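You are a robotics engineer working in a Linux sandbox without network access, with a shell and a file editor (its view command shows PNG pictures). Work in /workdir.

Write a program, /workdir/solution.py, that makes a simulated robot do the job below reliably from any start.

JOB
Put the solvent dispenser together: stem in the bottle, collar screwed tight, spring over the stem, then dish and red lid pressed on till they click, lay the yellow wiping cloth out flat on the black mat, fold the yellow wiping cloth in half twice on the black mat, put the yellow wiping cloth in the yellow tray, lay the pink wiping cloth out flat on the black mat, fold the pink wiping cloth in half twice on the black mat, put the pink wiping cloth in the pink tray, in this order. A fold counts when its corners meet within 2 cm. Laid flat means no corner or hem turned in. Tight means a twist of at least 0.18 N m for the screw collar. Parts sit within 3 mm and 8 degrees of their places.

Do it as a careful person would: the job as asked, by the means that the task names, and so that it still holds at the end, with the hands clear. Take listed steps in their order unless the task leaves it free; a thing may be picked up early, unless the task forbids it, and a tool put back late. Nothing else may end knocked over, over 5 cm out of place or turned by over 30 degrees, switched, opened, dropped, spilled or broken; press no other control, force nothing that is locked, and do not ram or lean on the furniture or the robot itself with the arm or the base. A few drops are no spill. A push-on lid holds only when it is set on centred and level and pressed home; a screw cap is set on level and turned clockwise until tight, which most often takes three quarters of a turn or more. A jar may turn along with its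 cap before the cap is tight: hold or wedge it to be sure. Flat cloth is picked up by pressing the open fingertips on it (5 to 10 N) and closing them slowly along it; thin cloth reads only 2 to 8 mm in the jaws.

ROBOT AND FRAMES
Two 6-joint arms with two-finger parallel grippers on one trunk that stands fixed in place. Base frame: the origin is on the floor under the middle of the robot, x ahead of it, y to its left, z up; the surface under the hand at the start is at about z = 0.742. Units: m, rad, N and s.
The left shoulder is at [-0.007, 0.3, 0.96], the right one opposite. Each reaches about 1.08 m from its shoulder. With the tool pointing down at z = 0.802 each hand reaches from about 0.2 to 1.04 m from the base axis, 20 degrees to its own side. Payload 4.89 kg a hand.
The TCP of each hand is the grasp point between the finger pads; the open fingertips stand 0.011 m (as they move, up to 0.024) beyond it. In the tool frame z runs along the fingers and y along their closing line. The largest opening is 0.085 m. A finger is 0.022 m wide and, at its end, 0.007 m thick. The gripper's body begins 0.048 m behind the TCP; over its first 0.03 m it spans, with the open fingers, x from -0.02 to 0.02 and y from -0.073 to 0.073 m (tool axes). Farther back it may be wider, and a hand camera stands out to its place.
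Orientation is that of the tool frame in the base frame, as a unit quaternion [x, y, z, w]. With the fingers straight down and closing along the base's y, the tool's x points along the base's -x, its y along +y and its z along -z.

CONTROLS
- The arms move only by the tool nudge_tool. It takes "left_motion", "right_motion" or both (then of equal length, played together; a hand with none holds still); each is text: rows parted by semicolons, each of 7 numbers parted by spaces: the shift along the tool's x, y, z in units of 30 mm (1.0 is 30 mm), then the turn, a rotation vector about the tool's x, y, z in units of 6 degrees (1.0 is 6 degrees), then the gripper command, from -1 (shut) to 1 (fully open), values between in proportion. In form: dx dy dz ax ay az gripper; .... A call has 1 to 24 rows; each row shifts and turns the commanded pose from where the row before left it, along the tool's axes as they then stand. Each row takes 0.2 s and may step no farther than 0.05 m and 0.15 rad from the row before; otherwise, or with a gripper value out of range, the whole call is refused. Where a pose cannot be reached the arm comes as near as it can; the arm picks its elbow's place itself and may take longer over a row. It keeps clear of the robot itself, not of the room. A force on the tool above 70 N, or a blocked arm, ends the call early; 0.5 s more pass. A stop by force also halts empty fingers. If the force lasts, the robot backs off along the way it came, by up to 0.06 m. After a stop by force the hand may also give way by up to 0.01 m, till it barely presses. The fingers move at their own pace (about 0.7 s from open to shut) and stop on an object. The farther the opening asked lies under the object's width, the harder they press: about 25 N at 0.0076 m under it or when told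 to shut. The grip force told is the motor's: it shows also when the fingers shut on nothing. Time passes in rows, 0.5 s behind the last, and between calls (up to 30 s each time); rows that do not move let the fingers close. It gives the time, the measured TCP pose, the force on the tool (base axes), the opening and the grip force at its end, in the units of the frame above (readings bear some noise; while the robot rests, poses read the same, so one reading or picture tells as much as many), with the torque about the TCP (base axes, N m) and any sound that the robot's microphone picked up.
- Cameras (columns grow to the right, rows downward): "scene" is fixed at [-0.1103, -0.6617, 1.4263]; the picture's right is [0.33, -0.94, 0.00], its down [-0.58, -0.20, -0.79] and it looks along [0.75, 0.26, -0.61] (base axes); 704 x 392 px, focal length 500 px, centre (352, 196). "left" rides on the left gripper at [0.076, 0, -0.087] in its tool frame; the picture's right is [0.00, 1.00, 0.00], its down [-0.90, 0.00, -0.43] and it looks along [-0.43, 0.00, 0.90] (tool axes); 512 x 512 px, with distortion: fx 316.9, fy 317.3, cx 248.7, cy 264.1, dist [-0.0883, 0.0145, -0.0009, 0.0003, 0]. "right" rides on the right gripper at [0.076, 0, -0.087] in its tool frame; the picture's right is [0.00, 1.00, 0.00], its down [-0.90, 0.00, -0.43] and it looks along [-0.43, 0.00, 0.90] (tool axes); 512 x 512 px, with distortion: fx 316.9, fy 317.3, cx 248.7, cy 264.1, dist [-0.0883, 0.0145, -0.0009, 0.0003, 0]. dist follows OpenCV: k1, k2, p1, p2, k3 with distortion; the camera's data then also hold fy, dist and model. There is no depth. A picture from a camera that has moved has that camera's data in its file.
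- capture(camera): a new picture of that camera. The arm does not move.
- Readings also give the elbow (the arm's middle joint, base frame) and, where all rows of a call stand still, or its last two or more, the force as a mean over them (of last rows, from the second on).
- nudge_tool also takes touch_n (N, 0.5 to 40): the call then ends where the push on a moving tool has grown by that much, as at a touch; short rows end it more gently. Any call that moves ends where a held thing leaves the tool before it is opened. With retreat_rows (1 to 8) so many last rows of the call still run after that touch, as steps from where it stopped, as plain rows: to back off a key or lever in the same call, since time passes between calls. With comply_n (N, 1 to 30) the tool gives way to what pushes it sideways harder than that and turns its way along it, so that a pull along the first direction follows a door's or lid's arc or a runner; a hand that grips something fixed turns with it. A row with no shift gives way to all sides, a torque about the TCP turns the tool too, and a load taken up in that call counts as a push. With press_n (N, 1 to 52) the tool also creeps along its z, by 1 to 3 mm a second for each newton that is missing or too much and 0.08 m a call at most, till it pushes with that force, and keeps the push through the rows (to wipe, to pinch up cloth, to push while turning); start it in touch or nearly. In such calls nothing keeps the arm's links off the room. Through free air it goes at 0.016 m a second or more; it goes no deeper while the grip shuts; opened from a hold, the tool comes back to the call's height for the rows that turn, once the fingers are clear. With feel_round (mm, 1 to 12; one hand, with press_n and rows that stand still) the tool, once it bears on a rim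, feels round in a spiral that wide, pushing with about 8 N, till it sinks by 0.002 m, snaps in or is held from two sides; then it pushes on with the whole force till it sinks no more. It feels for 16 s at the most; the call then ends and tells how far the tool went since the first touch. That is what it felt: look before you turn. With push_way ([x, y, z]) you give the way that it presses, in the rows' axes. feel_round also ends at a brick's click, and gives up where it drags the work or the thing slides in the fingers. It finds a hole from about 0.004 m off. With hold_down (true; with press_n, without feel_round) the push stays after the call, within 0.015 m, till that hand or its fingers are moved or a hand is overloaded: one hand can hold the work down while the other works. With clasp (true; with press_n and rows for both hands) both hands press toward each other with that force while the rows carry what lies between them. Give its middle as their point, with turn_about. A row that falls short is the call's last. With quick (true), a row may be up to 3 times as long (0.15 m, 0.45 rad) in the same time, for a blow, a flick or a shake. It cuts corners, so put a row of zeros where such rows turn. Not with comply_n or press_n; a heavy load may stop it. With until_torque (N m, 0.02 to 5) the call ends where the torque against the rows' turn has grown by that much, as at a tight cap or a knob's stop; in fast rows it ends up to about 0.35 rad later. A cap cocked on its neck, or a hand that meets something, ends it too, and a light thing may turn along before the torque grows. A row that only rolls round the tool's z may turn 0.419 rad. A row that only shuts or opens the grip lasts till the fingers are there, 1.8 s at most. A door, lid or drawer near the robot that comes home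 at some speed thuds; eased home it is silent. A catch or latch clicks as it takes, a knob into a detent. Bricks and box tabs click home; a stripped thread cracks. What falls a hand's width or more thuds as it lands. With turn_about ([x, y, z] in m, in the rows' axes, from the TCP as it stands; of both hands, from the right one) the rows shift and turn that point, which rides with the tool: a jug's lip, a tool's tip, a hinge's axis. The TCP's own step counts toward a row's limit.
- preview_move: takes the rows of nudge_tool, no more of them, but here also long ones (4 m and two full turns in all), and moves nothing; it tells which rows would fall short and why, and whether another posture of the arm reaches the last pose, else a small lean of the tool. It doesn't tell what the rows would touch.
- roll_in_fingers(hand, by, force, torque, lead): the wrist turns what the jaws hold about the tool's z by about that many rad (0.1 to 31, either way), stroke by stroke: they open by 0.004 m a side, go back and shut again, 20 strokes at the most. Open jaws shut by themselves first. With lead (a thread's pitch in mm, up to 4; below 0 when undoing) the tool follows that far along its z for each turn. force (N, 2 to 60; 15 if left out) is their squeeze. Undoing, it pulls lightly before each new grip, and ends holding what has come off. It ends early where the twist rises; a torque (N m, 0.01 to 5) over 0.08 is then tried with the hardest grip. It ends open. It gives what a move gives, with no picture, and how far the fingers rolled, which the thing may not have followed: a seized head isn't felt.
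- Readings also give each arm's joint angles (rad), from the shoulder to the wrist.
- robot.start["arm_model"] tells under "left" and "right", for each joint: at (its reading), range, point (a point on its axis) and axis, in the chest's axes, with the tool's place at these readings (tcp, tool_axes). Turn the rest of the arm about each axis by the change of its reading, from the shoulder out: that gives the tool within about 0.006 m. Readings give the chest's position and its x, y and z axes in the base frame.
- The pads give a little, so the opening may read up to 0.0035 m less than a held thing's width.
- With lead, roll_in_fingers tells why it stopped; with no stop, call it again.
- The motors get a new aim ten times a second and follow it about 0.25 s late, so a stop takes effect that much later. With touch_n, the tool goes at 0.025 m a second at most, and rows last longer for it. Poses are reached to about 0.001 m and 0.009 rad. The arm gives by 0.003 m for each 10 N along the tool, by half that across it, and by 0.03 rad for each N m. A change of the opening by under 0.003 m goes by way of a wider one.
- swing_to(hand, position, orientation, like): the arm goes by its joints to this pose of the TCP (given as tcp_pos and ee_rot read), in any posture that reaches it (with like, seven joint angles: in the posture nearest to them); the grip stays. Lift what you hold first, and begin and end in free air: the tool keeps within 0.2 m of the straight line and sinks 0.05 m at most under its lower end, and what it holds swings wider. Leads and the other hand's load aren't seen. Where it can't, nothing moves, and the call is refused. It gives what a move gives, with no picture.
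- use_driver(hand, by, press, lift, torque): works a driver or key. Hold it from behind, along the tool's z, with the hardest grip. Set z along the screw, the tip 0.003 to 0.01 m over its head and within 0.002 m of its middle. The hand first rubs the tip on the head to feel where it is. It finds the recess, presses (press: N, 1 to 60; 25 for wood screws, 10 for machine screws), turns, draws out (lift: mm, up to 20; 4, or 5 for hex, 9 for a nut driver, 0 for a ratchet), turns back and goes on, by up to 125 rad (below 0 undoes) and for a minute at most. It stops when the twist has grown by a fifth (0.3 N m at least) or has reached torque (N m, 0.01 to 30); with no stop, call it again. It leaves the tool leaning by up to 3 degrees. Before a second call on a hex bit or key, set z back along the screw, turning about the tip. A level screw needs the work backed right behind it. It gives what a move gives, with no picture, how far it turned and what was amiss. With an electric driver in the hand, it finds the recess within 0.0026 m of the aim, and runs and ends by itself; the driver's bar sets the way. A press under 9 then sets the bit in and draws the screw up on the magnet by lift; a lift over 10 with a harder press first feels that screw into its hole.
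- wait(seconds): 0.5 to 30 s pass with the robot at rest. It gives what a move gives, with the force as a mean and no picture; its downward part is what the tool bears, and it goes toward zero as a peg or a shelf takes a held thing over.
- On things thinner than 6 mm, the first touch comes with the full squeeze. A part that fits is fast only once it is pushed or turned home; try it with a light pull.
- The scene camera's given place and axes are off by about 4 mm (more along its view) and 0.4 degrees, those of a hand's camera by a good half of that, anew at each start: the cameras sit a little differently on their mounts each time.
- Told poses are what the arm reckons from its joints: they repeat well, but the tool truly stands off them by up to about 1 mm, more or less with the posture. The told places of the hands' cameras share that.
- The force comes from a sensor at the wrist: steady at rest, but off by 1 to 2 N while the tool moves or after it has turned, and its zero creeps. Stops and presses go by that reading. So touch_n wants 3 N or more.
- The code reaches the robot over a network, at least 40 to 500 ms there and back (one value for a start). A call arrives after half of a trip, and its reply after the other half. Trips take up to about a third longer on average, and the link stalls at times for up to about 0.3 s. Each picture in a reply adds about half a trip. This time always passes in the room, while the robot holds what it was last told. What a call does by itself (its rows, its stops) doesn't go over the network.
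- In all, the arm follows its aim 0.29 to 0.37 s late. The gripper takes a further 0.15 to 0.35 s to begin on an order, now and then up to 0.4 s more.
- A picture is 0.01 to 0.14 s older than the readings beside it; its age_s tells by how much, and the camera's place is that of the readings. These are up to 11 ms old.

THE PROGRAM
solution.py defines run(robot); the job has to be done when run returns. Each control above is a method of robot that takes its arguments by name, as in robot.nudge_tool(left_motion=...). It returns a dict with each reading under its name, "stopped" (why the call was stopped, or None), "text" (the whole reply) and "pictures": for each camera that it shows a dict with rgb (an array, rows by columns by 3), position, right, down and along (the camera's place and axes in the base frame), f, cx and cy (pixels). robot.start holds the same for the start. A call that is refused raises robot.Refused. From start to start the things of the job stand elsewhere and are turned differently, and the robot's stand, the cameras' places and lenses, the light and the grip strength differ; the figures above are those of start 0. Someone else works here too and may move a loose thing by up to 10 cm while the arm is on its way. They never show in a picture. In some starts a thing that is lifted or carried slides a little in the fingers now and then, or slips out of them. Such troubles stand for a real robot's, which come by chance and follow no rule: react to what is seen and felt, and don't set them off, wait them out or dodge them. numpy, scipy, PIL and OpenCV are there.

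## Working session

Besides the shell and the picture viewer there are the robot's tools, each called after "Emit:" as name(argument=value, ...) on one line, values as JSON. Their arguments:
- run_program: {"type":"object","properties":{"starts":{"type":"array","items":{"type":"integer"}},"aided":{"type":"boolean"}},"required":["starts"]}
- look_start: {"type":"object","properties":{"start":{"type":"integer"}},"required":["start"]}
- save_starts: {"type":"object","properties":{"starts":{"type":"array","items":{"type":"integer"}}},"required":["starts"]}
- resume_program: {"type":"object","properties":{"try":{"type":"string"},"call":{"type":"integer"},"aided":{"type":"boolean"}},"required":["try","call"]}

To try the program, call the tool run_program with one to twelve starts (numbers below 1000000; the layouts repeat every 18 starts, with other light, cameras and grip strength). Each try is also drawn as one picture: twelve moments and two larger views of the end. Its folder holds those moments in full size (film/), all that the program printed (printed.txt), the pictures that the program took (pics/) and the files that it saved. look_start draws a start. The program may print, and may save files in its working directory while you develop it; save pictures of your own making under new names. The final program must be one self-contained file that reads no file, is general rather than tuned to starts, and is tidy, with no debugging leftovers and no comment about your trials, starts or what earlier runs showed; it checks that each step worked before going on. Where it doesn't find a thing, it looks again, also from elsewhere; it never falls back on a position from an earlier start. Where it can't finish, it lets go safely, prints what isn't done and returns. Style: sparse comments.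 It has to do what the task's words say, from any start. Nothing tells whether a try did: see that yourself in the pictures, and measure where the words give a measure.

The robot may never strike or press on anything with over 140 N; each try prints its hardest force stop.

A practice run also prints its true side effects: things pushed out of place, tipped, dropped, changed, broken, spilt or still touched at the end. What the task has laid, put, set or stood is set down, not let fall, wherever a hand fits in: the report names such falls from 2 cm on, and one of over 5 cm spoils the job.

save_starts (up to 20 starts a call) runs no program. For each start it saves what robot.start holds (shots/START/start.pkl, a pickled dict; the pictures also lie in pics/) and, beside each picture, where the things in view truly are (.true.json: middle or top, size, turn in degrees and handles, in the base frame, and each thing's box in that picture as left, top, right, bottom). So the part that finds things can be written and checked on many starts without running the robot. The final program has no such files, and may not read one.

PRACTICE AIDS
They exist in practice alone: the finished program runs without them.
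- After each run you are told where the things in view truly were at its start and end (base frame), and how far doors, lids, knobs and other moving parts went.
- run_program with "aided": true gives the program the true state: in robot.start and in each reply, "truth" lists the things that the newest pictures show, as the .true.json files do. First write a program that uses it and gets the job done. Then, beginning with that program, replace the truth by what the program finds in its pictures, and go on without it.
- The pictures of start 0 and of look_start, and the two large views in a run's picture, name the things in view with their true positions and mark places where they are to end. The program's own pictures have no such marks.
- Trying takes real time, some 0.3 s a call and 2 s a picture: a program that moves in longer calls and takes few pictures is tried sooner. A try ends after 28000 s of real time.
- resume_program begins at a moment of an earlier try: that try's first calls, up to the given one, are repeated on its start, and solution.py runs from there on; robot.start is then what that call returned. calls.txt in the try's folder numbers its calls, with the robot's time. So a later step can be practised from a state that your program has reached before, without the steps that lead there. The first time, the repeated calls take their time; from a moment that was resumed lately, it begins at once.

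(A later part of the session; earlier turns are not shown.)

Emit:
run_program(starts=[1023,1024,1025,1026,1027,1028,1029,1030,1031,1032,1033,1034], aided=true)

```text
start 1023: the program ran to its end; ended at 964 s after 505 calls; force stops 0; side effects: none; picture: runs/034_start1023/film.png
truly, at the start (base frame, m): pump stem middle [0.95, -0.528, 0.751], turned 20.0 degrees; bronze spring middle [0.947, -0.264, 0.748], turned 61.0 degrees; screw collar middle [0.701, -0.339, 0.751], turned -132.0 degrees; steel dish middle [0.968, -0.388, 0.749], turned 108.0 degrees; red dust lid middle [0.938, -0.144, 0.748], turned 168.0 degrees; yellow wiping cloth middle [0.583, -0.073, 0.759], its own corners [[0.542, 0.02, 0.743], [0.521, -0.088, 0.741], [0.52, -0.124, 0.744], [0.708, -0.033, 0.741]], 31% lying open; black mat top [0.65, -0.385, 0.742], turned -90.0 degrees; yellow tray top [0.585, -0.675, 0.744], turned -90.0 degrees; pink wiping cloth middle [0.84, -0.13, 0.76], its own corners [[0.828, -0.137, 0.741], [0.889, -0.222, 0.754], [0.812, -0.146, 0.797], [0.873, -0.043, 0.741]], 26% lying open; pink tray top [0.8, -0.675, 0.744], turned -90.0 degrees; brass thumb nut middle [0.595, 0.117, 0.748], turned -90.0 degrees; brass thumb nut middle [0.657, 0.117, 0.748], turned -90.0 degrees; mist hood middle [0.595, 0.178, 0.765], turned -90.0 degrees; yellow tray middle [0.585, -0.675, 0.755], turned -90.0 degrees; mist hood middle [0.657, 0.178, 0.765], turned -90.0 degrees; mist hood middle [0.595, 0.24, 0.765], turned -90.0 degrees
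truly, at the end (base frame, m): pump stem middle [0.894, -0.385, 0.807], turned 128.0 degrees; bronze spring middle [0.894, -0.386, 0.846], turned 62.0 degrees; screw collar middle [0.894, -0.386, 0.829], turned -104.0 degrees; steel dish middle [0.894, -0.385, 0.866], turned -101.0 degrees; red dust lid middle [0.894, -0.385, 0.871], turned 166.0 degrees; yellow wiping cloth middle [0.735, -0.365, 0.747], its own corners [[0.638, -0.517, 0.743], [0.677, -0.441, 0.756], [0.739, -0.181, 0.743], [0.815, -0.402, 0.762]], 47% lying open; black mat top [0.65, -0.385, 0.742], turned -90.0 degrees; yellow tray top [0.585, -0.675, 0.744], turned -90.0 degrees; pink wiping cloth middle [0.84, -0.13, 0.76], its own corners [[0.828, -0.137, 0.741], [0.889, -0.222, 0.754], [0.812, -0.146, 0.796], [0.873, -0.043, 0.741]], 26% lying open; pink tray top [0.8, -0.675, 0.744], turned -90.0 degrees; mist hood middle [0.595, 0.178, 0.765], turned -90.0 degrees; brass thumb nut middle [0.595, 0.117, 0.748], turned -90.0 degrees; mist hood middle [0.657, 0.178, 0.765], turned -90.0 degrees; yellow tray middle [0.585, -0.675, 0.755], turned -90.0 degrees; brass thumb nut middle [0.657, 0.117, 0.748], turned -90.0 degrees; red link plug middle [0.72, 0.18, 0.752], turned -90.0 degrees
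Not done: the yellow cloth, the pink cloth, because there were too many attempts.

start 1024: the program ran to its end; ended at 964 s after 551 calls; force stops 0; side effects: none; picture: runs/034_start1024/film.png
truly, at the start (base frame, m): pump stem middle [0.854, -0.094, 0.751], turned 73.0 degrees; bronze spring middle [0.636, -0.436, 0.75], turned -72.0 degrees; screw collar middle [0.89, -0.275, 0.749], turned -57.0 degrees; steel dish middle [0.833, -0.473, 0.749], turned 1.0 degrees; red dust lid middle [0.596, -0.332, 0.75], turned 159.0 degrees; yellow wiping cloth middle [0.474, -0.085, 0.759], its own corners [[0.424, 0.01, 0.741], [0.405, -0.097, 0.741], [0.416, -0.129, 0.746], [0.61, -0.068, 0.741]], 33% lying open; black mat top [0.55, -0.385, 0.742], turned -90.0 degrees; yellow tray top [0.49, -0.689, 0.744], turned -93.0 degrees; pink wiping cloth middle [0.71, -0.056, 0.76], its own corners [[0.725, -0.058, 0.741], [0.709, -0.159, 0.753], [0.675, -0.044, 0.793], [0.741, 0.047, 0.741]], 28% lying open; pink tray top [0.737, -0.678, 0.744], turned -92.0 degrees; brass thumb nut middle [0.557, 0.117, 0.748], turned -90.0 degrees; mist hood middle [0.557, 0.178, 0.765], turned -90.0 degrees; brass thumb nut middle [0.495, 0.117, 0.748], turned -90.0 degrees; mist hood middle [0.495, 0.178, 0.765], turned -90.0 degrees; red link plug middle [0.62, 0.18, 0.752], turned -90.0 degrees; blue battery cell middle [0.7, 0.114, 0.753], turned -90.0 degrees
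truly, at the end (base frame, m): bronze spring middle [0.795, -0.385, 0.846], turned -73.0 degrees; screw collar middle [0.794, -0.385, 0.829], turned -161.0 degrees; steel dish middle [0.795, -0.385, 0.866], turned 16.0 degrees; red dust lid middle [0.795, -0.385, 0.871], turned 169.0 degrees; yellow wiping cloth middle [0.501, -0.393, 0.748], its own corners [[0.554, -0.339, 0.771], [0.556, -0.332, 0.764], [0.565, -0.328, 0.746], [0.562, -0.331, 0.743]], 26% lying open; black mat top [0.55, -0.385, 0.742], turned -90.0 degrees; yellow tray top [0.49, -0.689, 0.744], turned -93.0 degrees; pink wiping cloth middle [0.71, -0.056, 0.76], its own corners [[0.725, -0.058, 0.741], [0.709, -0.159, 0.753], [0.675, -0.044, 0.793], [0.741, 0.047, 0.741]], 28% lying open; pink tray top [0.737, -0.678, 0.744], turned -92.0 degrees; yellow tray middle [0.49, -0.689, 0.755], turned -93.0 degrees; pink tray middle [0.737, -0.678, 0.755], turned -92.0 degrees
Not done: the yellow cloth, the pink cloth, because there were too many attempts.

start 1025: the program ran to its end; ended at 980 s after 454 calls; force stops 1, the hardest at 70 N; side effects: none; picture: runs/034_start1025/film.png
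truly, at the start (base frame, m): pump stem middle [0.817, -0.562, 0.751], turned -87.0 degrees; bronze spring middle [0.646, -0.609, 0.75], turned -8.0 degrees; screw collar middle [0.89, -0.396, 0.749], turned 42.0 degrees; steel dish middle [0.581, -0.414, 0.751], turned -16.0 degrees; red dust lid middle [0.626, -0.521, 0.75], turned -3.0 degrees; yellow wiping cloth middle [0.476, -0.198, 0.756], its own corners [[0.4, -0.097, 0.741], [0.411, -0.216, 0.741], [0.428, -0.259, 0.761], [0.605, -0.145, 0.741]], 35% lying open; black mat top [0.55, -0.485, 0.742], turned -90.0 degrees; yellow tray top [0.484, -0.775, 0.744], turned -93.0 degrees; pink wiping cloth middle [0.737, -0.158, 0.757], its own corners [[0.73, -0.154, 0.741], [0.735, -0.26, 0.779], [0.706, -0.153, 0.781], [0.791, -0.094, 0.741]], 27% lying open; pink tray top [0.722, -0.776, 0.744], turned -82.0 degrees; mist hood middle [0.557, 0.078, 0.765], turned -90.0 degrees; brass thumb nut middle [0.557, 0.017, 0.748], turned -90.0 degrees; mist hood middle [0.495, 0.078, 0.765], turned -90.0 degrees; brass thumb nut middle [0.495, 0.017, 0.748], turned -90.0 degrees; red link plug middle [0.62, 0.08, 0.752], turned -90.0 degrees; mist hood middle [0.557, 0.14, 0.765], turned -90.0 degrees
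truly, at the end (base frame, m): bronze spring middle [0.792, -0.488, 0.846], turned -9.0 degrees; screw collar middle [0.792, -0.489, 0.829], turned -148.0 degrees; steel dish middle [0.792, -0.488, 0.866], turned -16.0 degrees; red dust lid middle [0.792, -0.488, 0.871], turned -5.0 degrees; yellow wiping cloth middle [0.486, -0.781, 0.749], its own corners [[0.552, -0.715, 0.757], [0.556, -0.72, 0.745], [0.551, -0.716, 0.745], [0.548, -0.727, 0.758]], 26% lying open; black mat top [0.55, -0.485, 0.742], turned -90.0 degrees; yellow tray top [0.484, -0.775, 0.744], turned -93.0 degrees; pink wiping cloth middle [0.513, -0.487, 0.744], its own corners [[0.65, -0.625, 0.743], [0.38, -0.608, 0.743], [0.374, -0.349, 0.743], [0.643, -0.353, 0.743]], 95% lying open; pink tray top [0.722, -0.776, 0.744], turned -82.0 degrees; yellow tray middle [0.484, -0.775, 0.755], turned -93.0 degrees; blue battery cell middle [0.7, 0.014, 0.753], turned -90.0 degrees; pink tray middle [0.722, -0.776, 0.755], turned -82.0 degrees; dispenser bottle middle [0.792, -0.489, 0.786], turned 91.0 degrees
truly, parts that move: bottom left small parts cabinet drawer slides from 0 (shut) to 125 (open) mm: 0 at the start, 0 to 0 on the way, 0 at the end; third left small parts cabinet drawer slides from 0 (shut) to 125 (open) mm: 0 at the start, 0 to 0 on the way, 0 at the end; second left small parts cabinet drawer slides from 0 (shut) to 125 (open) mm: 0 at the start, 0 to 0 on the way, 0 at the end
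Not done: the pink cloth, because there were too many attempts.

start 1026: the program ran to its end; ended at 109 s after 69 calls; force stops 0; side effects: none; picture: runs/034_start1026/film.png
truly, at the start (base frame, m): pump stem middle [0.967, -0.609, 0.751], turned 172.0 degrees; bronze spring middle [0.89, -0.495, 0.748], turned 3.0 degrees; screw collar middle [0.824, -0.502, 0.749], turned 12.0 degrees; steel dish middle [0.868, -0.579, 0.749], turned 90.0 degrees; red dust lid middle [0.947, -0.461, 0.748], turned 152.0 degrees; yellow wiping cloth middle [0.534, -0.106, 0.755], its own corners [[0.466, -0.011, 0.74], [0.477, -0.121, 0.741], [0.482, -0.166, 0.755], [0.662, -0.058, 0.741]], 33% lying open; black mat top [0.6, -0.435, 0.742], turned -90.0 degrees; yellow tray top [0.517, -0.729, 0.744], turned -86.0 degrees; pink wiping cloth middle [0.79, -0.099, 0.758], its own corners [[0.779, -0.096, 0.741], [0.834, -0.174, 0.779], [0.75, -0.104, 0.774], [0.823, -0.014, 0.741]], 25% lying open; pink tray top [0.766, -0.727, 0.744], turned -90.0 degrees; yellow tray middle [0.517, -0.729, 0.755], turned -86.0 degrees; brass thumb nut middle [0.545, 0.067, 0.748], turned -90.0 degrees; mist hood middle [0.545, 0.128, 0.765], turned -90.0 degrees; brass thumb nut middle [0.607, 0.067, 0.748], turned -90.0 degrees; mist hood middle [0.607, 0.128, 0.765], turned -90.0 degrees; mist hood middle [0.545, 0.19, 0.765], turned -90.0 degrees
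truly, at the end (base frame, m): pump stem middle [1.001, -0.434, 0.807], turned 110.0 degrees; bronze spring middle [0.89, -0.495, 0.748], turned 3.0 degrees; screw collar middle [1.0, -0.434, 0.835], turned -39.0 degrees; steel dish middle [0.868, -0.579, 0.749], turned 90.0 degrees; red dust lid middle [0.947, -0.461, 0.748], turned 152.0 degrees; yellow wiping cloth middle [0.534, -0.106, 0.755], its own corners [[0.466, -0.011, 0.74], [0.477, -0.121, 0.741], [0.482, -0.166, 0.755], [0.662, -0.058, 0.741]], 33% lying open; black mat top [0.6, -0.435, 0.742], turned -90.0 degrees; yellow tray top [0.517, -0.729, 0.744], turned -86.0 degrees; pink wiping cloth middle [0.79, -0.099, 0.758], its own corners [[0.779, -0.096, 0.741], [0.834, -0.174, 0.779], [0.75, -0.104, 0.774], [0.823, -0.014, 0.741]], 25% lying open; pink tray top [0.766, -0.727, 0.744], turned -90.0 degrees; mist hood middle [0.545, 0.128, 0.765], turned -90.0 degrees; mist hood middle [0.545, 0.19, 0.765], turned -90.0 degrees; mist hood middle [0.607, 0.128, 0.765], turned -90.0 degrees; brass thumb nut middle [0.545, 0.067, 0.748], turned -90.0 degrees; mist hood middle [0.607, 0.19, 0.765], turned -90.0 degrees; yellow tray middle [0.517, -0.729, 0.755], turned -86.0 degrees
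Not done: the dispenser, the yellow cloth, the pink cloth, because a place is out of reach.

start 1027: the program ran to its end; ended at 992 s after 550 calls; force stops 0; side effects: none; picture: runs/034_start1027/film.png
truly, at the start (base frame, m): pump stem middle [0.771, -0.471, 0.751], turned 133.0 degrees; bronze spring middle [0.828, -0.275, 0.748], turned 158.0 degrees; screw collar middle [0.781, -0.147, 0.749], turned -117.0 degrees; steel dish middle [0.634, -0.402, 0.751], turned 28.0 degrees; red dust lid middle [0.896, -0.061, 0.748], turned 48.0 degrees; yellow wiping cloth middle [0.468, -0.056, 0.757], its own corners [[0.391, 0.037, 0.741], [0.408, -0.067, 0.741], [0.425, -0.113, 0.749], [0.597, -0.003, 0.741]], 33% lying open; black mat top [0.55, -0.335, 0.742], turned -90.0 degrees; yellow tray top [0.48, -0.623, 0.744], turned -98.0 degrees; pink wiping cloth middle [0.737, -0.014, 0.761], its own corners [[0.722, -0.013, 0.741], [0.788, -0.104, 0.754], [0.719, -0.009, 0.775], [0.736, 0.104, 0.741]], 28% lying open; pink tray top [0.699, -0.633, 0.744], turned -89.0 degrees; brass thumb nut middle [0.557, 0.167, 0.748], turned -90.0 degrees; brass thumb nut middle [0.495, 0.167, 0.748], turned -90.0 degrees; mist hood middle [0.557, 0.228, 0.765], turned -90.0 degrees; mist hood middle [0.495, 0.228, 0.765], turned -90.0 degrees; blue battery cell middle [0.7, 0.164, 0.753], turned -90.0 degrees; red link plug middle [0.62, 0.23, 0.752], turned -90.0 degrees
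truly, at the end (base frame, m): pump stem middle [0.791, -0.336, 0.807], turned -75.0 degrees; bronze spring middle [0.79, -0.337, 0.846], turned -129.0 degrees; screw collar middle [0.791, -0.336, 0.829], turned 118.0 degrees; steel dish middle [0.791, -0.336, 0.866], turned 28.0 degrees; red dust lid middle [0.791, -0.336, 0.871], turned 49.0 degrees; yellow wiping cloth middle [0.482, -0.619, 0.749], its own corners [[0.551, -0.569, 0.759], [0.549, -0.556, 0.762], [0.551, -0.559, 0.754], [0.549, -0.559, 0.75]], 27% lying open; black mat top [0.55, -0.335, 0.742], turned -90.0 degrees; yellow tray top [0.48, -0.623, 0.744], turned -98.0 degrees; pink wiping cloth middle [0.499, -0.353, 0.748], its own corners [[0.553, -0.273, 0.744], [0.557, -0.309, 0.756], [0.541, -0.274, 0.745], [0.558, -0.277, 0.746]], 27% lying open; pink tray top [0.699, -0.633, 0.744], turned -89.0 degrees; brass thumb nut middle [0.495, 0.167, 0.748], turned -90.0 degrees; yellow tray middle [0.48, -0.623, 0.755], turned -98.0 degrees; pink tray middle [0.699, -0.633, 0.755], turned -89.0 degrees; second left small parts cabinet drawer middle [0.156, -0.942, 1.075], slid to 0.0 (shut 0.0, open 0.125); third left small parts cabinet drawer middle [0.156, -0.942, 1.002], slid to 0.0 (shut 0.0, open 0.125); bottom left small parts cabinet drawer middle [0.156, -0.942, 0.929], slid to 0.0 (shut 0.0, open 0.125)
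truly, parts that move: bottom left small parts cabinet drawer slides from 0 (shut) to 125 (open) mm: 0 at the start, 0 to 0 on the way, 0 at the end; third left small parts cabinet drawer slides from 0 (shut) to 125 (open) mm: 0 at the start, 0 to 0 on the way, 0 at the end; second left small parts cabinet drawer slides from 0 (shut) to 125 (open) mm: 0 at the start, 0 to 0 on the way, 0 at the end
Not done: the pink cloth, because there were too many attempts.

start 1028: the program ran to its end; ended at 1028 s after 587 calls; force stops 0; side effects: none; picture: runs/034_start1028/film.png
truly, at the start (base frame, m): pump stem middle [0.82, -0.18, 0.751], turned -104.0 degrees; bronze spring middle [0.658, -0.367, 0.75], turned 87.0 degrees; screw collar middle [0.647, -0.287, 0.751], turned -83.0 degrees; steel dish middle [0.778, -0.498, 0.749], turned 168.0 degrees; red dust lid middle [0.89, -0.427, 0.748], turned -4.0 degrees; yellow wiping cloth middle [0.486, -0.091, 0.756], its own corners [[0.442, -0.006, 0.741], [0.424, -0.119, 0.741], [0.435, -0.161, 0.756], [0.616, -0.046, 0.741]], 34% lying open; black mat top [0.55, -0.385, 0.742], turned -90.0 degrees; yellow tray top [0.481, -0.678, 0.744], turned -96.0 degrees; pink wiping cloth middle [0.736, -0.08, 0.76], its own corners [[0.754, -0.104, 0.742], [0.727, -0.187, 0.764], [0.694, -0.107, 0.791], [0.793, 0.014, 0.741]], 27% lying open; pink tray top [0.729, -0.672, 0.744], turned -83.0 degrees; yellow tray middle [0.481, -0.678, 0.755], turned -96.0 degrees; brass thumb nut middle [0.495, 0.117, 0.748], turned -90.0 degrees; pink tray middle [0.729, -0.672, 0.755], turned -83.0 degrees; mist hood middle [0.495, 0.178, 0.765], turned -90.0 degrees; brass thumb nut middle [0.557, 0.117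, 0.748], turned -90.0 degrees; mist hood middle [0.557, 0.178, 0.765], turned -90.0 degrees
truly, at the end (base frame, m): pump stem middle [0.792, -0.384, 0.807], turned -77.0 degrees; bronze spring middle [0.791, -0.384, 0.846], turned 87.0 degrees; screw collar middle [0.792, -0.384, 0.829], turned 83.0 degrees; steel dish middle [0.792, -0.384, 0.866], turned 169.0 degrees; red dust lid middle [0.792, -0.384, 0.871], turned -15.0 degrees; yellow wiping cloth middle [0.483, -0.672, 0.749], its own corners [[0.551, -0.623, 0.756], [0.552, -0.607, 0.754], [0.553, -0.611, 0.747], [0.55, -0.613, 0.745]], 27% lying open; black mat top [0.55, -0.385, 0.742], turned -90.0 degrees; yellow tray top [0.481, -0.678, 0.744], turned -96.0 degrees; pink wiping cloth middle [0.622, -0.333, 0.749], its own corners [[0.606, -0.319, 0.754], [0.568, -0.281, 0.753], [0.587, -0.48, 0.744], [0.519, -0.414, 0.743]], 40% lying open; pink tray top [0.729, -0.672, 0.744], turned -83.0 degrees; yellow tray middle [0.481, -0.678, 0.755], turned -96.0 degrees; pink tray middle [0.729, -0.672, 0.755], turned -83.0 degrees
truly, parts that move: bottom left small parts cabinet drawer slides from 0 (shut) to 125 (open) mm: 0 at the start, 0 to 0 on the way, 0 at the end; third left small parts cabinet drawer slides from 0 (shut) to 125 (open) mm: 0 at the start, 0 to 0 on the way, 0 at the end; second left small parts cabinet drawer slides from 0 (shut) to 125 (open) mm: 0 at the start, 0 to 0 on the way, 0 at the end
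Not done: the pink cloth, because there were too many attempts.

start 1029: the program ran to its end; ended at 1056 s after 625 calls; force stops 0; side effects: none; picture: runs/034_start1029/film.png
truly, at the start (base frame, m): pump stem middle [0.771, -0.502, 0.752], turned 81.0 degrees; bronze spring middle [0.71, -0.506, 0.75], turned 70.0 degrees; screw collar middle [0.655, -0.493, 0.751], turned 49.0 degrees; steel dish middle [0.646, -0.382, 0.751], turned 22.0 degrees; red dust lid middle [0.771, -0.255, 0.748], turned 107.0 degrees; yellow wiping cloth middle [0.489, -0.129, 0.756], its own corners [[0.428, -0.043, 0.741], [0.426, -0.151, 0.741], [0.443, -0.199, 0.743], [0.617, -0.082, 0.741]], 34% lying open; black mat top [0.55, -0.435, 0.742], turned -90.0 degrees; yellow tray top [0.476, -0.723, 0.744], turned -96.0 degrees; pink wiping cloth middle [0.786, -0.132, 0.759], its own corners [[0.776, -0.133, 0.741], [0.78, -0.226, 0.767], [0.746, -0.143, 0.788], [0.847, -0.064, 0.741]], 29% lying open; pink tray top [0.702, -0.721, 0.744], turned -93.0 degrees; brass thumb nut middle [0.557, 0.067, 0.748], turned -90.0 degrees; brass thumb nut middle [0.495, 0.067, 0.748], turned -90.0 degrees; mist hood middle [0.557, 0.128, 0.765], turned -90.0 degrees; mist hood middle [0.495, 0.128, 0.765], turned -90.0 degrees; blue battery cell middle [0.7, 0.064, 0.753], turned -90.0 degrees; red link plug middle [0.62, 0.13, 0.752], turned -90.0 degrees
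truly, at the end (base frame, m): bronze spring middle [0.792, -0.437, 0.846], turned 70.0 degrees; screw collar middle [0.792, -0.437, 0.829], turned -110.0 degrees; steel dish middle [0.792, -0.437, 0.866], turned 21.0 degrees; red dust lid middle [0.792, -0.437, 0.871], turned 180.0 degrees; yellow wiping cloth middle [0.474, -0.706, 0.749], its own corners [[0.544, -0.663, 0.752], [0.535, -0.642, 0.763], [0.539, -0.639, 0.754], [0.539, -0.639, 0.745]], 26% lying open; black mat top [0.55, -0.435, 0.742], turned -90.0 degrees; yellow tray top [0.476, -0.723, 0.744], turned -96.0 degrees; pink wiping cloth middle [0.579, -0.36, 0.753], its own corners [[0.632, -0.518, 0.747], [0.642, -0.308, 0.776], [0.63, -0.266, 0.752], [0.418, -0.368, 0.746]], 57% lying open; pink tray top [0.702, -0.721, 0.744], turned -93.0 degrees; brass thumb nut middle [0.495, 0.067, 0.748], turned -90.0 degrees; brass thumb nut middle [0.557, 0.067, 0.748], turned -90.0 degrees; yellow tray middle [0.476, -0.723, 0.755], turned -96.0 degrees; blue battery cell middle [0.7, 0.064, 0.753], turned -90.0 degrees; pink tray middle [0.702, -0.721, 0.755], turned -93.0 degrees
truly, parts that move: bottom left small parts cabinet drawer slides from 0 (shut) to 125 (open) mm: 0 at the start, 0 to 0 on the way, 0 at the end; third left small parts cabinet drawer slides from 0 (shut) to 125 (open) mm: 0 at the start, 0 to 0 on the way, 0 at the end; second left small parts cabinet drawer slides from 0 (shut) to 125 (open) mm: 0 at the start, 0 to 0 on the way, 0 at the end
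Not done: the pink cloth, because there were too many attempts.

start 1030: the program ran to its end; ended at 987 s after 511 calls; force stops 0; side effects: none; picture: runs/034_start1030/film.png
truly, at the start (base frame, m): pump stem middle [0.768, -0.37, 0.754], turned -179.0 degrees; bronze spring middle [0.719, -0.361, 0.75], turned 130.0 degrees; screw collar middle [0.637, -0.442, 0.751], turned -100.0 degrees; steel dish middle [0.887, -0.528, 0.749], turned 13.0 degrees; red dust lid middle [0.823, -0.197, 0.748], turned 14.0 degrees; yellow wiping cloth middle [0.468, -0.192, 0.756], its own corners [[0.394, -0.116, 0.741], [0.417, -0.226, 0.741], [0.43, -0.264, 0.757], [0.573, -0.108, 0.741]], 33% lying open; black mat top [0.55, -0.485, 0.742], turned -90.0 degrees; yellow tray top [0.485, -0.78, 0.744], turned -88.0 degrees; pink wiping cloth middle [0.743, -0.138, 0.76], its own corners [[0.732, -0.13, 0.741], [0.76, -0.225, 0.777], [0.708, -0.154, 0.793], [0.781, -0.042, 0.741]], 27% lying open; pink tray top [0.742, -0.774, 0.744], turned -82.0 degrees; brass thumb nut middle [0.495, 0.017, 0.748], turned -90.0 degrees; mist hood middle [0.495, 0.078, 0.765], turned -90.0 degrees; brass thumb nut middle [0.557, 0.017, 0.748], turned -90.0 degrees; mist hood middle [0.557, 0.078, 0.765], turned -90.0 degrees; mist hood middle [0.495, 0.14, 0.765], turned -90.0 degrees; mist hood middle [0.557, 0.14, 0.765], turned -90.0 degrees
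truly, at the end (base frame, m): bronze spring middle [0.791, -0.486, 0.846], turned 133.0 degrees; screw collar middle [0.792, -0.486, 0.829], turned 103.0 degrees; red dust lid middle [0.791, -0.486, 0.871], turned 13.0 degrees; yellow wiping cloth middle [0.521, -0.48, 0.745], its own corners [[0.652, -0.338, 0.749], [0.405, -0.359, 0.743], [0.401, -0.617, 0.743], [0.637, -0.59, 0.752]], 89% lying open; black mat top [0.55, -0.485, 0.742], turned -90.0 degrees; yellow tray top [0.485, -0.78, 0.744], turned -88.0 degrees; pink wiping cloth middle [0.743, -0.138, 0.76], its own corners [[0.732, -0.13, 0.741], [0.761, -0.224, 0.776], [0.708, -0.154, 0.793], [0.781, -0.042, 0.741]], 27% lying open; pink tray top [0.742, -0.774, 0.744], turned -82.0 degrees; mist hood middle [0.495, 0.078, 0.765], turned -90.0 degrees; mist hood middle [0.557, 0.14, 0.765], turned -90.0 degrees; mist hood middle [0.557, 0.078, 0.765], turned -90.0 degrees; brass thumb nut middle [0.495, 0.017, 0.748], turned -90.0 degrees; brass thumb nut middle [0.557, 0.017, 0.748], turned -90.0 degrees; red link plug middle [0.62, 0.08, 0.752], turned -90.0 degrees; yellow tray middle [0.485, -0.78, 0.755], turned -88.0 degrees; blue battery cell middle [0.7, 0.06, 0.753], turned 90.0 degrees
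Not done: the yellow cloth, the pink cloth, because there were too many attempts.

start 1031: the program ran to its end; ended at 1014 s after 532 calls; force stops 0; side effects: none; picture: runs/034_start1031/film.png
truly, at the start (base frame, m): pump stem middle [0.905, -0.317, 0.751], turned 11.0 degrees; bronze spring middle [1.008, -0.358, 0.748], turned -126.0 degrees; screw collar middle [0.597, -0.391, 0.751], turned 171.0 degrees; steel dish middle [0.951, -0.497, 0.749], turned -122.0 degrees; red dust lid middle [0.87, -0.131, 0.748], turned 137.0 degrees; yellow wiping cloth middle [0.563, -0.063, 0.756], its own corners [[0.515, 0.022, 0.746], [0.502, -0.079, 0.741], [0.51, -0.123, 0.749], [0.693, -0.013, 0.741]], 34% lying open; black mat top [0.6, -0.335, 0.742], turned -90.0 degrees; yellow tray top [0.525, -0.622, 0.744], turned -96.0 degrees; pink wiping cloth middle [0.842, -0.015, 0.757], its own corners [[0.829, -0.017, 0.741], [0.853, -0.114, 0.756], [0.887, -0.075, 0.749], [0.899, 0.071, 0.741]], 35% lying open; pink tray top [0.754, -0.616, 0.744], turned -91.0 degrees; yellow tray middle [0.525, -0.622, 0.755], turned -96.0 degrees; pink tray middle [0.754, -0.616, 0.755], turned -91.0 degrees; brass thumb nut middle [0.545, 0.167, 0.748], turned -90.0 degrees; mist hood middle [0.545, 0.228, 0.765], turned -90.0 degrees; brass thumb nut middle [0.607, 0.167, 0.748], turned -90.0 degrees; mist hood middle [0.607, 0.228, 0.765], turned -90.0 degrees
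truly, at the end (base frame, m): bronze spring middle [0.843, -0.337, 0.846], turned -128.0 degrees; screw collar middle [0.843, -0.337, 0.829], turned 23.0 degrees; steel dish middle [0.842, -0.336, 0.866], turned -123.0 degrees; red dust lid middle [0.842, -0.336, 0.871], turned 167.0 degrees; yellow wiping cloth middle [0.674, -0.309, 0.754], its own corners [[0.596, -0.369, 0.745], [0.691, -0.183, 0.758], [0.673, -0.169, 0.755], [0.588, -0.363, 0.744]], 29% lying open; black mat top [0.6, -0.335, 0.742], turned -90.0 degrees; yellow tray top [0.525, -0.622, 0.744], turned -96.0 degrees; pink wiping cloth middle [0.842, -0.015, 0.757], its own corners [[0.829, -0.017, 0.741], [0.853, -0.114, 0.756], [0.887, -0.075, 0.749], [0.899, 0.071, 0.741]], 35% lying open; pink tray top [0.754, -0.616, 0.744], turned -91.0 degrees; mist hood middle [0.545, 0.228, 0.765], turned -90.0 degrees; brass thumb nut middle [0.545, 0.167, 0.748], turned -90.0 degrees; brass thumb nut middle [0.607, 0.167, 0.748], turned -90.0 degrees; yellow tray middle [0.525, -0.622, 0.755], turned -96.0 degrees; second left small parts cabinet drawer middle [0.206, -0.942, 1.075], slid to 0.0 (shut 0.0, open 0.125); third left small parts cabinet drawer middle [0.206, -0.942, 1.002], slid to 0.0 (shut 0.0, open 0.125); bottom left small parts cabinet drawer middle [0.206, -0.942, 0.929], slid to 0.0 (shut 0.0, open 0.125)
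truly, parts that move: second left small parts cabinet drawer slides from 0 (shut) to 125 (open) mm: 0 at the start, 0 to 0 on the way, 0 at the end; third left small parts cabinet drawer slides from 0 (shut) to 125 (open) mm: 0 at the start, 0 to 0 on the way, 0 at the end; bottom left small parts cabinet drawer slides from 0 (shut) to 125 (open) mm: 0 at the start, 0 to 0 on the way, 0 at the end
Not done: the yellow cloth, the pink cloth, because there were too many attempts.

start 1032: the program ran to its end; ended at 965 s after 512 calls; force stops 0; side effects: none; picture: runs/034_start1032/film.png
truly, at the start (base frame, m): pump stem middle [0.936, -0.264, 0.751], turned -98.0 degrees; bronze spring middle [0.628, -0.438, 0.75], turned -20.0 degrees; screw collar middle [0.825, -0.437, 0.749], turned 67.0 degrees; steel dish middle [0.937, -0.518, 0.749], turned 45.0 degrees; red dust lid middle [0.697, -0.155, 0.75], turned -55.0 degrees; yellow wiping cloth middle [0.55, -0.03, 0.758], its own corners [[0.464, 0.059, 0.741], [0.479, -0.054, 0.741], [0.494, -0.077, 0.765], [0.677, 0.015, 0.741]], 32% lying open; black mat top [0.6, -0.335, 0.742], turned -90.0 degrees; yellow tray top [0.517, -0.625, 0.744], turned -92.0 degrees; pink wiping cloth middle [0.781, 0.009, 0.76], its own corners [[0.787, 0.011, 0.741], [0.768, -0.086, 0.769], [0.735, 0.013, 0.797], [0.843, 0.09, 0.741]], 27% lying open; pink tray top [0.779, -0.626, 0.744], turned -81.0 degrees; brass thumb nut middle [0.545, 0.167, 0.748], turned -90.0 degrees; brass thumb nut middle [0.607, 0.167, 0.748], turned -90.0 degrees; mist hood middle [0.545, 0.228, 0.765], turned -90.0 degrees; mist hood middle [0.607, 0.228, 0.765], turned -90.0 degrees; yellow tray middle [0.517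, -0.625, 0.755], turned -92.0 degrees; blue battery cell middle [0.75, 0.164, 0.753], turned -90.0 degrees
truly, at the end (base frame, m): pump stem middle [0.84, -0.336, 0.807], turned -5.0 degrees; bronze spring middle [0.841, -0.336, 0.846], turned -19.0 degrees; screw collar middle [0.841, -0.336, 0.829], turned -13.0 degrees; steel dish middle [0.84, -0.336, 0.866], turned 45.0 degrees; red dust lid middle [0.84, -0.336, 0.871], turned -52.0 degrees; yellow wiping cloth middle [0.552, -0.334, 0.748], its own corners [[0.609, -0.279, 0.768], [0.616, -0.265, 0.743], [0.612, -0.265, 0.745], [0.607, -0.263, 0.746]], 26% lying open; black mat top [0.6, -0.335, 0.742], turned -90.0 degrees; yellow tray top [0.517, -0.625, 0.744], turned -92.0 degrees; pink wiping cloth middle [0.781, 0.009, 0.76], its own corners [[0.787, 0.011, 0.741], [0.768, -0.086, 0.769], [0.735, 0.013, 0.797], [0.843, 0.09, 0.741]], 27% lying open; pink tray top [0.779, -0.626, 0.744], turned -81.0 degrees; mist hood middle [0.545, 0.228, 0.765], turned -90.0 degrees; brass thumb nut middle [0.545, 0.167, 0.748], turned -90.0 degrees; mist hood middle [0.545, 0.29, 0.765], turned -90.0 degrees; mist hood middle [0.607, 0.228, 0.765], turned -90.0 degrees; brass thumb nut middle [0.607, 0.167, 0.748], turned -90.0 degrees; mist hood middle [0.607, 0.29, 0.765], turned -90.0 degrees
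truly, parts that move: second left small parts cabinet drawer slides from 0 (shut) to 125 (open) mm: 0 at the start, 0 to 0 on the way, 0 at the end
Not done: the yellow cloth, the pink cloth, because there were too many attempts.

start 1033: the program ran to its end; ended at 1010 s after 572 calls; force stops 0; side effects: none; picture: runs/034_start1033/film.png
truly, at the start (base frame, m): pump stem middle [0.819, -0.176, 0.751], turned -89.0 degrees; bronze spring middle [0.937, -0.271, 0.748], turned -88.0 degrees; screw collar middle [0.836, -0.568, 0.749], turned -179.0 degrees; steel dish middle [0.587, -0.328, 0.751], turned -18.0 degrees; red dust lid middle [0.935, -0.39, 0.748], turned 40.0 degrees; yellow wiping cloth middle [0.448, -0.085, 0.755], its own corners [[0.398, 0.0, 0.742], [0.382, -0.102, 0.741], [0.391, -0.149, 0.75], [0.576, -0.036, 0.741]], 34% lying open; black mat top [0.55, -0.385, 0.742], turned -90.0 degrees; yellow tray top [0.466, -0.68, 0.744], turned -90.0 degrees; pink wiping cloth middle [0.708, -0.101, 0.761], its own corners [[0.684, -0.092, 0.741], [0.714, -0.183, 0.764], [0.733, -0.14, 0.775], [0.756, 0.001, 0.741]], 27% lying open; pink tray top [0.697, -0.685, 0.744], turned -86.0 degrees; yellow tray middle [0.466, -0.68, 0.755], turned -90.0 degrees; mist hood middle [0.495, 0.178, 0.765], turned -90.0 degrees; brass thumb nut middle [0.495, 0.117, 0.748], turned -90.0 degrees; mist hood middle [0.557, 0.178, 0.765], turned -90.0 degrees; brass thumb nut middle [0.557, 0.117, 0.748], turned -90.0 degrees; mist hood middle [0.495, 0.24, 0.765], turned -90.0 degrees
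truly, at the end (base frame, m): pump stem middle [0.801, -0.379, 0.807], turned -34.0 degrees; bronze spring middle [0.8, -0.379, 0.846], turned -89.0 degrees; screw collar middle [0.8, -0.379, 0.829], turned 21.0 degrees; steel dish middle [0.801, -0.379, 0.866], turned -19.0 degrees; red dust lid middle [0.801, -0.379, 0.871], turned 25.0 degrees; yellow wiping cloth middle [0.601, -0.353, 0.747], its own corners [[0.54, -0.519, 0.743], [0.555, -0.434, 0.757], [0.613, -0.193, 0.75], [0.478, -0.261, 0.743]], 61% lying open; black mat top [0.55, -0.385, 0.742], turned -90.0 degrees; yellow tray top [0.466, -0.68, 0.744], turned -90.0 degrees; pink wiping cloth middle [0.71, -0.102, 0.761], its own corners [[0.684, -0.092, 0.741], [0.714, -0.183, 0.764], [0.736, -0.142, 0.771], [0.756, 0.002, 0.741]], 29% lying open; pink tray top [0.697, -0.685, 0.744], turned -86.0 degrees; yellow tray middle [0.466, -0.68, 0.755], turned -90.0 degrees; pink tray middle [0.697, -0.685, 0.755], turned -86.0 degrees
truly, parts that move: bottom left small parts cabinet drawer slides from 0 (shut) to 125 (open) mm: 0 at the start, 0 to 0 on the way, 0 at the end; third left small parts cabinet drawer slides from 0 (shut) to 125 (open) mm: 0 at the start, 0 to 0 on the way, 0 at the end; second left small parts cabinet drawer slides from 0 (shut) to 125 (open) mm: 0 at the start, 0 to 0 on the way, 0 at the end
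Not done: the yellow cloth, the pink cloth, because there were too many attempts.

start 1034: the program ran to its end; ended at 1057 s after 503 calls; force stops 0; side effects: none; picture: runs/034_start1034/film.png
truly, at the start (base frame, m): pump stem middle [0.902, -0.174, 0.751], turned -162.0 degrees; bronze spring middle [0.681, -0.325, 0.75], turned -69.0 degrees; screw collar middle [0.7, -0.475, 0.751], turned 87.0 degrees; steel dish middle [0.664, -0.397, 0.751], turned 22.0 degrees; red dust lid middle [0.99, -0.41, 0.748], turned 31.0 degrees; yellow wiping cloth middle [0.563, -0.063, 0.756], its own corners [[0.515, 0.022, 0.746], [0.502, -0.079, 0.741], [0.51, -0.123, 0.749], [0.693, -0.013, 0.741]], 34% lying open; black mat top [0.6, -0.335, 0.742], turned -90.0 degrees; yellow tray top [0.53, -0.643, 0.744], turned -90.0 degrees; pink wiping cloth middle [0.793, -0.013, 0.762], its own corners [[0.778, -0.011, 0.741], [0.822, -0.096, 0.767], [0.77, -0.019, 0.795], [0.824, 0.082, 0.741]], 24% lying open; pink tray top [0.776, -0.631, 0.744], turned -94.0 degrees; yellow tray middle [0.53, -0.643, 0.755], turned -90.0 degrees; brass thumb nut middle [0.545, 0.167, 0.748], turned -90.0 degrees; mist hood middle [0.545, 0.228, 0.765], turned -90.0 degrees; brass thumb nut middle [0.607, 0.167, 0.748], turned -90.0 degrees; mist hood middle [0.607, 0.228, 0.765], turned -90.0 degrees; mist hood middle [0.545, 0.29, 0.765], turned -90.0 degrees
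truly, at the end (base frame, m): pump stem middle [0.842, -0.337, 0.807], turned 5.0 degrees; bronze spring middle [0.842, -0.337, 0.846], turned -72.0 degrees; screw collar middle [0.842, -0.337, 0.829], turned -11.0 degrees; steel dish middle [0.842, -0.337, 0.866], turned 17.0 degrees; red dust lid middle [0.842, -0.337, 0.871], turned 31.0 degrees; yellow wiping cloth middle [0.52, -0.643, 0.748], its own corners [[0.57, -0.58, 0.753], [0.577, -0.566, 0.745], [0.58, -0.567, 0.748], [0.566, -0.567, 0.749]], 26% lying open; black mat top [0.6, -0.335, 0.742], turned -90.0 degrees; yellow tray top [0.53, -0.643, 0.744], turned -90.0 degrees; pink wiping cloth middle [0.664, -0.323, 0.751], its own corners [[0.701, -0.134, 0.744], [0.547, -0.336, 0.743], [0.633, -0.49, 0.746], [0.573, -0.31, 0.748]], 45% lying open; pink tray top [0.776, -0.631, 0.744], turned -94.0 degrees; mist hood middle [0.545, 0.228, 0.765], turned -90.0 degrees; mist hood middle [0.545, 0.29, 0.765], turned -90.0 degrees; yellow tray middle [0.53, -0.643, 0.755], turned -90.0 degrees; mist hood middle [0.607, 0.29, 0.765], turned -90.0 degrees; second left small parts cabinet drawer middle [0.206, -0.942, 1.075], slid to 0.0 (shut 0.0, open 0.125); third left small parts cabinet drawer middle [0.206, -0.942, 1.002], slid to 0.0 (shut 0.0, open 0.125)
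truly, parts that move: bottom left small parts cabinet drawer slides from 0 (shut) to 125 (open) mm: 0 at the start, 0 to 0 on the way, 0 at the end; second left small parts cabinet drawer slides from 0 (shut) to 125 (open) mm: 0 at the start, 0 to 0 on the way, 0 at the end; third left small parts cabinet drawer slides from 0 (shut) to 125 (open) mm: 0 at the start, 0 to 0 on the way, 0 at the end
Not done: the pink cloth, because there were too many attempts.
```

```bash
cd /workdir && python3 story.py 034 && grep -h PACKET runs/034*/log.txt | cut -c1-220
```

```text
start1023 [DISPENSER DONE 290.0]
    (.31) PICK lA rQ (.47) PICK lA rQ (.46) PICK lA rQ (.57) RELAY (.92) unroll (.95) RELAY (.91) unroll (.99) RELAY (.91) unroll (.98) RELAY (.93) unroll (.98) PICK lA rQ (.36) PICK lA rQ (.36) PICK lA rQ (.47) !!there were too many attempts 950.1!! !!there were too many attempts 959.5!!
start1024 LOST lid [DISPENSER DONE 226.6]
    (.33) PICK lA rQ (.35) PICK lA rQ (.51) RELAY (.9) unroll (.97) F1 sc4.1 F2 mat 19/est32 SETTLE sc8.5 F2 mat 17/est26 !!ners of the yellow cloth do not meet 509.1!! (.25) PICK lA rA lA rQ (.33) PICK lA rA lA rQ (.6) RELAY (.83) unroll (.96) RELAY (.9) unroll (.99) F1 sc4.1 F2 mat 25/est39 SETTLE sc7.0 F2 mat 16/est22 !!ners of the yellow cloth do not meet 950.0!! !!there were too many attempts 959.3!!
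start1025 [DISPENSER DONE 250.2]
    (.35) PICK lA rQ (.28) PICK lA rQ (.62) RELAY (.88) unroll (.97) F1 sc3.2 F2 mat 16/est18 sc8.0 tray 13/est16 [CLOTH DONE yellow 600.6]
    (.27) PICK lA rQ (.36) PICK lA rQ (.46) PICK lA rQ (.62) RELAY (.91) unroll (.98) RELAY (.95) !!there were too many attempts 964.4!! !!there were too many attempts 973.9!!
start1026 !!a place is out of reach 99.7!!
start1027 LOST stem [DISPENSER DONE 241.4]
    (.33) PICK lA rQ (.52) RELAY (.94) unroll (.95) RELAY (.94) unroll (1.0) F1 sc3.2 F2 mat 12/est14 sc10.1 tray 13/est15 [CLOTH DONE yellow 491.7]
    (.28) PICK lA rQ (.66) RELAY (.99) unroll (1.0) F1 sc5.3 F2 mat 16/est16 sc2.1 F2 sc2.1 F2 sc2.1 F2 !!the folded pink cloth was not caught 717.3!! (.21) PICK lA rA lA rQ (.6) RELAY (.95) unroll (.99) F1 sc3.6 F2 mat 39/est42 SETTLE sc5.3 F2 !!orners of the pink cloth do not meet 979.8!! !!there were too many attempts 987.9!!
start1028 [DISPENSER DONE 243.2]
    (.34) PICK lA rQ (.45) RELAY (.91) unroll (.92) RELAY (.93) unroll (.98) F1 sc6.0 F2 mat 14/est19 sc10.0 tray 16/est19 [CLOTH DONE yellow 489.9]
    (.27) PICK lA rQ (.66) RELAY (.96) F1 sc4.4 F2 mat 14/est17 sc4.0 tray 17/est20 !!loth does not lie folded in its tray 688.9!! (.26) PICK lA rA lA rQ (.4) PICK lA rA lA- lA rQ (.4) !!there were too many attempts 1014.1!! !!there were too many attempts 1022.6!!
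start1029 [DISPENSER DONE 208.3]
    (.34) PICK lA rQ (.32) PICK lA rA lA rQ (.61) RELAY (.96) unroll (.95) F1 sc4.2 F2 mat 11/est14 sc1.9 F2 sc2.3 tray 25/est18 [CLOTH DONE yellow 553.0]
    (.29) PICK lA rQ (.37) PICK lA rQ- rQ (.61) PICK miss (.61) RELAY (.8) unroll (.93) RELAY (.89) unroll (.95) RELAY (.96) unroll (.99) F1 !!orners of the pink cloth do not meet 901.2!! (.52) PICK lA rA lA rQ (.57) !!there were too many attempts 1042.7!! !!there were too many attempts 1050.6!!
start1030 [DISPENSER DONE 189.3]
    (.33) PICK lA rQ (.5) RELAY (.51) RELAY (.46) PICK lA rQ (.27) PICK lA rQ (.34) PICK lA rQ (.61) RELAY (.87) unroll (.97) RELAY (.96) unroll (.99) RELAY (.91) unroll (.98) RELAY (.92) unroll (.97) PICK lA rQ (.67) RELAY (.88) unroll (.98) RELAY (.9) unroll (1.0) RELAY (.91) unroll (.99) RELAY (.89) !!there were too many attempts 974.9!! !!there were too many attempts 982.9!!
start1031 [DISPENSER DONE 248.8]
    (.34) PICK lA rQ (.38) PICK lA rQ (.66) RELAY (.87) unroll (.93) RELAY (.92) unroll (.99) RELAY (.96) unroll (.98) RELAY (.94) unroll (.98) PICK lA rQ (.68) RELAY (.89) unroll (.97) F1 sc2.6 F2 mat 25/est33 SETTLE sc2.0 F2 sc2.0 F2 sc2.3 F2 mat 25/est37 !!ners of the yellow cloth do not meet 838.8!! (.26) PICK lA rA lA rQ (.29) !!there were too many attempts 998.7!! !!there were too many attempts 1008.0!!
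start1032 [DISPENSER DONE 226.8]
    (.32) PICK lA rQ (.66) RELAY (.92) unroll (.98) F1 sc3.6 F2 mat 14/est20 SETTLE sc8.8 F2 mat 12/est17 sc4.0 tray 17/est19 !!loth does not lie folded in its tray 466.2!! (.25) PICK lA rA lA rQ (.39) PICK lA rA lA rQ (.43) RELAY (.68) RELAY (.9) unroll (.95) F1 sc4.8 F2 mat 20/est29 SETTLE sc3.2 F2 mat 16/est29 !!ners of the yellow cloth do not meet 950.1!! !!there were too many attempts 960.4!!
start1033 [DISPENSER DONE 258.8]
    (.34) PICK lA rQ (.55) RELAY (.93) unroll (.99) F1 sc3.6 F2 mat 12/est17 sc7.6 tray 20/est24 !!loth does not lie folded in its tray 475.9!! (.26) PICK lA rA lA rQ (.2) PICK lA rQ (.63) RELAY miss (.6) RELAY miss (.59) PICK lA rA lA rQ (.42) PICK lA rQ (.61) !!there were too many attempts 995.4!! !!there were too many attempts 1005.0!!
start1034 [DISPENSER DONE 213.2]
    (.34) PICK lA rQ (.59) RELAY (.92) unroll (.97) F1 sc4.0 F2 mat 10/est14 sc4.4 tray 16/est18 [CLOTH DONE yellow 457.6]
    (.24) PICK lA rQ (.58) RELAY (.91) unroll (.99) F1 !!orners of the pink cloth do not meet 641.0!! (.52) PICK lA rQ (.64) RELAY (.86) unroll (.98) F1 sc3.6 F2 mat 32/est22 SETTLE sc4.0 F2 !!orners of the pink cloth do not meet 870.9!! (.26) PICK lA rA lA rQ (.45) !!there were too many attempts 1039.2!! !!there were too many attempts 1050.3!!
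  PACKET mat [[2, 3, 4], [-2, 2, 22], [-10, -12, 24]] spread 19/est32 seen [[-10, -20], [3, 4], [3, 3], [3, 3], [-1, 11]] top 0.768 open 0.26 486.0
  PACKET mat [[2, 3, 3], [-1, 0, 20], [-5, -12, 21]] spread 17/est26 seen [[-5, -22], [2, 4], [3, 2], [3, 2]] top 0.768 open 0.25 509.1
  PACKET mat [[5, 3, 5], [-3, 2, 22], [-11, -16, 34]] spread 25/est39 seen [[-4, -27], [5, 3], [6, 2], [6, 2], [5, 11]] top 0.778 open 0.25 926.6
  PACKET mat [[3, 3, 3], [-6, -1, 21], [-8, -8, 28]] spread 16/est22 seen [[-5, -15], [3, 5], [3, 5], [5, 3]] top 0.771 open 0.26 950.0
  PACKET mat [[-7, 6, 0], [-1, 11, 15], [-7, -4, 15]] spread 16/est18 seen [[-7, -8], [0, 9], [0, 9], [0, 9], [-2, 3]] top 0.773 open 0.26 568.8
  PACKET tray [[-5, 4, 0], [-4, 5, 12], [-8, -7, 13]] spread 13/est16 seen [[-9, -10], [-5, 5], [-2, 3], [-2, 3]] top 0.77 open 0.26 600.6
  PACKET mat [[4, -1, 4], [-7, 0, 13], [3, 6, 15]] spread 12/est14 seen [[-8, -4], [2, 4], [3, 2], [3, 2], [2, 6]] top 0.776 open 0.25 462.4
  PACKET tray [[2, 0, 4], [2, -10, 9], [0, 3, 12]] spread 13/est15 seen [[2, -12], [-1, 3], [1, 1], [1, 1]] top 0.769 open 0.27 491.7
  PACKET mat [[-6, 6, 0], [-10, 7, 2], [-6, -8, 11]] spread 16/est16 seen [[-6, -11], [-6, 6], [1, -1], [1, -1], [-2, 2]] top 0.765 open 0.26 670.0
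  PACKET mat [[5, -6, 1], [-11, -2, 2], [2, -39, 12]] spread 39/est42 seen [[1, -42], [0, 0], [0, -1], [6, -7], [2, -2]] top 0.778 open 0.27 960.4
  PACKET mat [[8, 0, 7], [5, 9, 14], [-5, -1, 16]] spread 14/est19 seen [[-5, -8], [4, 8], [5, 7], [5, 7], [6, 5]] top 0.77 open 0.26 460.7
  PACKET tray [[3, 2, 2], [2, 6, 9], [1, -10, 11]] spread 16/est19 seen [[1, -12], [1, 7], [4, 4], [4, 4]] top 0.768 open 0.27 489.9
  PACKET mat [[4, 1, 2], [2, 4, 12], [-1, -10, 16]] spread 14/est17 seen [[-1, -13], [1, 4], [4, 1], [4, 1], [4, 4]] top 0.773 open 0.27 659.1
  PACKET tray [[2, 1, 2], [-1, 2, 6], [2, -15, 10]] spread 17/est20 seen [[2, -18], [-2, 2], [1, 1], [1, 1]] top 0.77 open 0.26 688.9
  PACKET mat [[0, 5, 2], [-1, 1, 13], [-10, 0, 13]] spread 11/est14 seen [[-10, -5], [-1, 6], [0, 4], [0, 4], [-3, 8]] top 0.761 open 0.26 511.8
  PACKET tray [[5, -24, 7], [0, 0, 9], [-4, -3, 18]] spread 25/est18 seen [[5, -25], [0, -9], [0, -9], [7, -26]] top 0.775 open 0.26 553.0
  PACKET mat [[14, 15, 4], [5, 13, 9], [-10, 7, 13]] spread 25/est33 seen [[-12, 1], [13, 16], [15, 14], [15, 14], [13, 22]] top 0.77 open 0.27 784.4
  PACKET mat [[12, 16, 6], [3, 15, 11], [5, -8, 12]] spread 25/est37 seen [[6, -21], [11, 16], [13, 14], [13, 14]] top 0.766 open 0.26 838.8
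  PACKET mat [[0, 0, 3], [-3, 14, 8], [-11, 8, 13]] spread 14/est20 seen [[-11, -5], [-2, 13], [-2, 13], [-2, 13], [0, 7]] top 0.766 open 0.26 411.6
  PACKET mat [[-1, -1, 4], [-5, 6, 8], [-7, -6, 14]] spread 12/est17 seen [[-7, -12], [-6, 6], [-4, 5], [-1, 0]] top 0.767 open 0.26 436.9
  PACKET tray [[-2, 1, 4], [-5, 7, 7], [-2, -10, 12]] spread 17/est19 seen [[-2, -13], [-6, 6], [-5, 5], [-5, 5]] top 0.766 open 0.25 466.2
  PACKET mat [[-3, 0, 2], [-9, 3, 3], [-17, -10, 37]] spread 20/est29 seen [[-20, -20], [-1, 1], [0, 1], [0, 1], [-3, 3]] top 0.78 open 0.24 925.2
  PACKET mat [[-4, 0, 2], [-9, 2, 3], [-7, -14, 25]] spread 16/est29 seen [[-4, -28], [0, 0], [1, -1], [1, -1]] top 0.769 open 0.26 950.1
  PACKET mat [[2, 1, 4], [-2, 12, 4], [-5, 2, 18]] spread 12/est17 seen [[-4, -4], [-2, 13], [-1, 11], [-1, 11], [2, 10]] top 0.764 open 0.26 446.2
  PACKET tray [[0, 0, 3], [-2, 2, 4], [5, -17, 11]] spread 20/est24 seen [[5, -19], [-4, 3], [-1, 1], [-1, 1]] top 0.766 open 0.26 475.9
  PACKET mat [[4, 1, 2], [0, 4, 2], [-3, -6, 7]] spread 10/est14 seen [[-3, -6], [0, 5], [4, 2], [4, 2], [4, 6]] top 0.766 open 0.26 424.3
  PACKET tray [[3, -1, 3], [-11, -1, 4], [-7, -14, 8]] spread 16/est18 seen [[-6, -15], [2, 0], [3, -1], [3, -1]] top 0.764 open 0.26 457.6
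  PACKET mat [[-7, 23, 0], [0, -2, 6], [-27, -2, 23]] spread 32/est22 seen [[-4, 11], [-7, 25], [-5, 23], [-5, 23], [2, 6]] top 0.784 open 0.26 848.9
```

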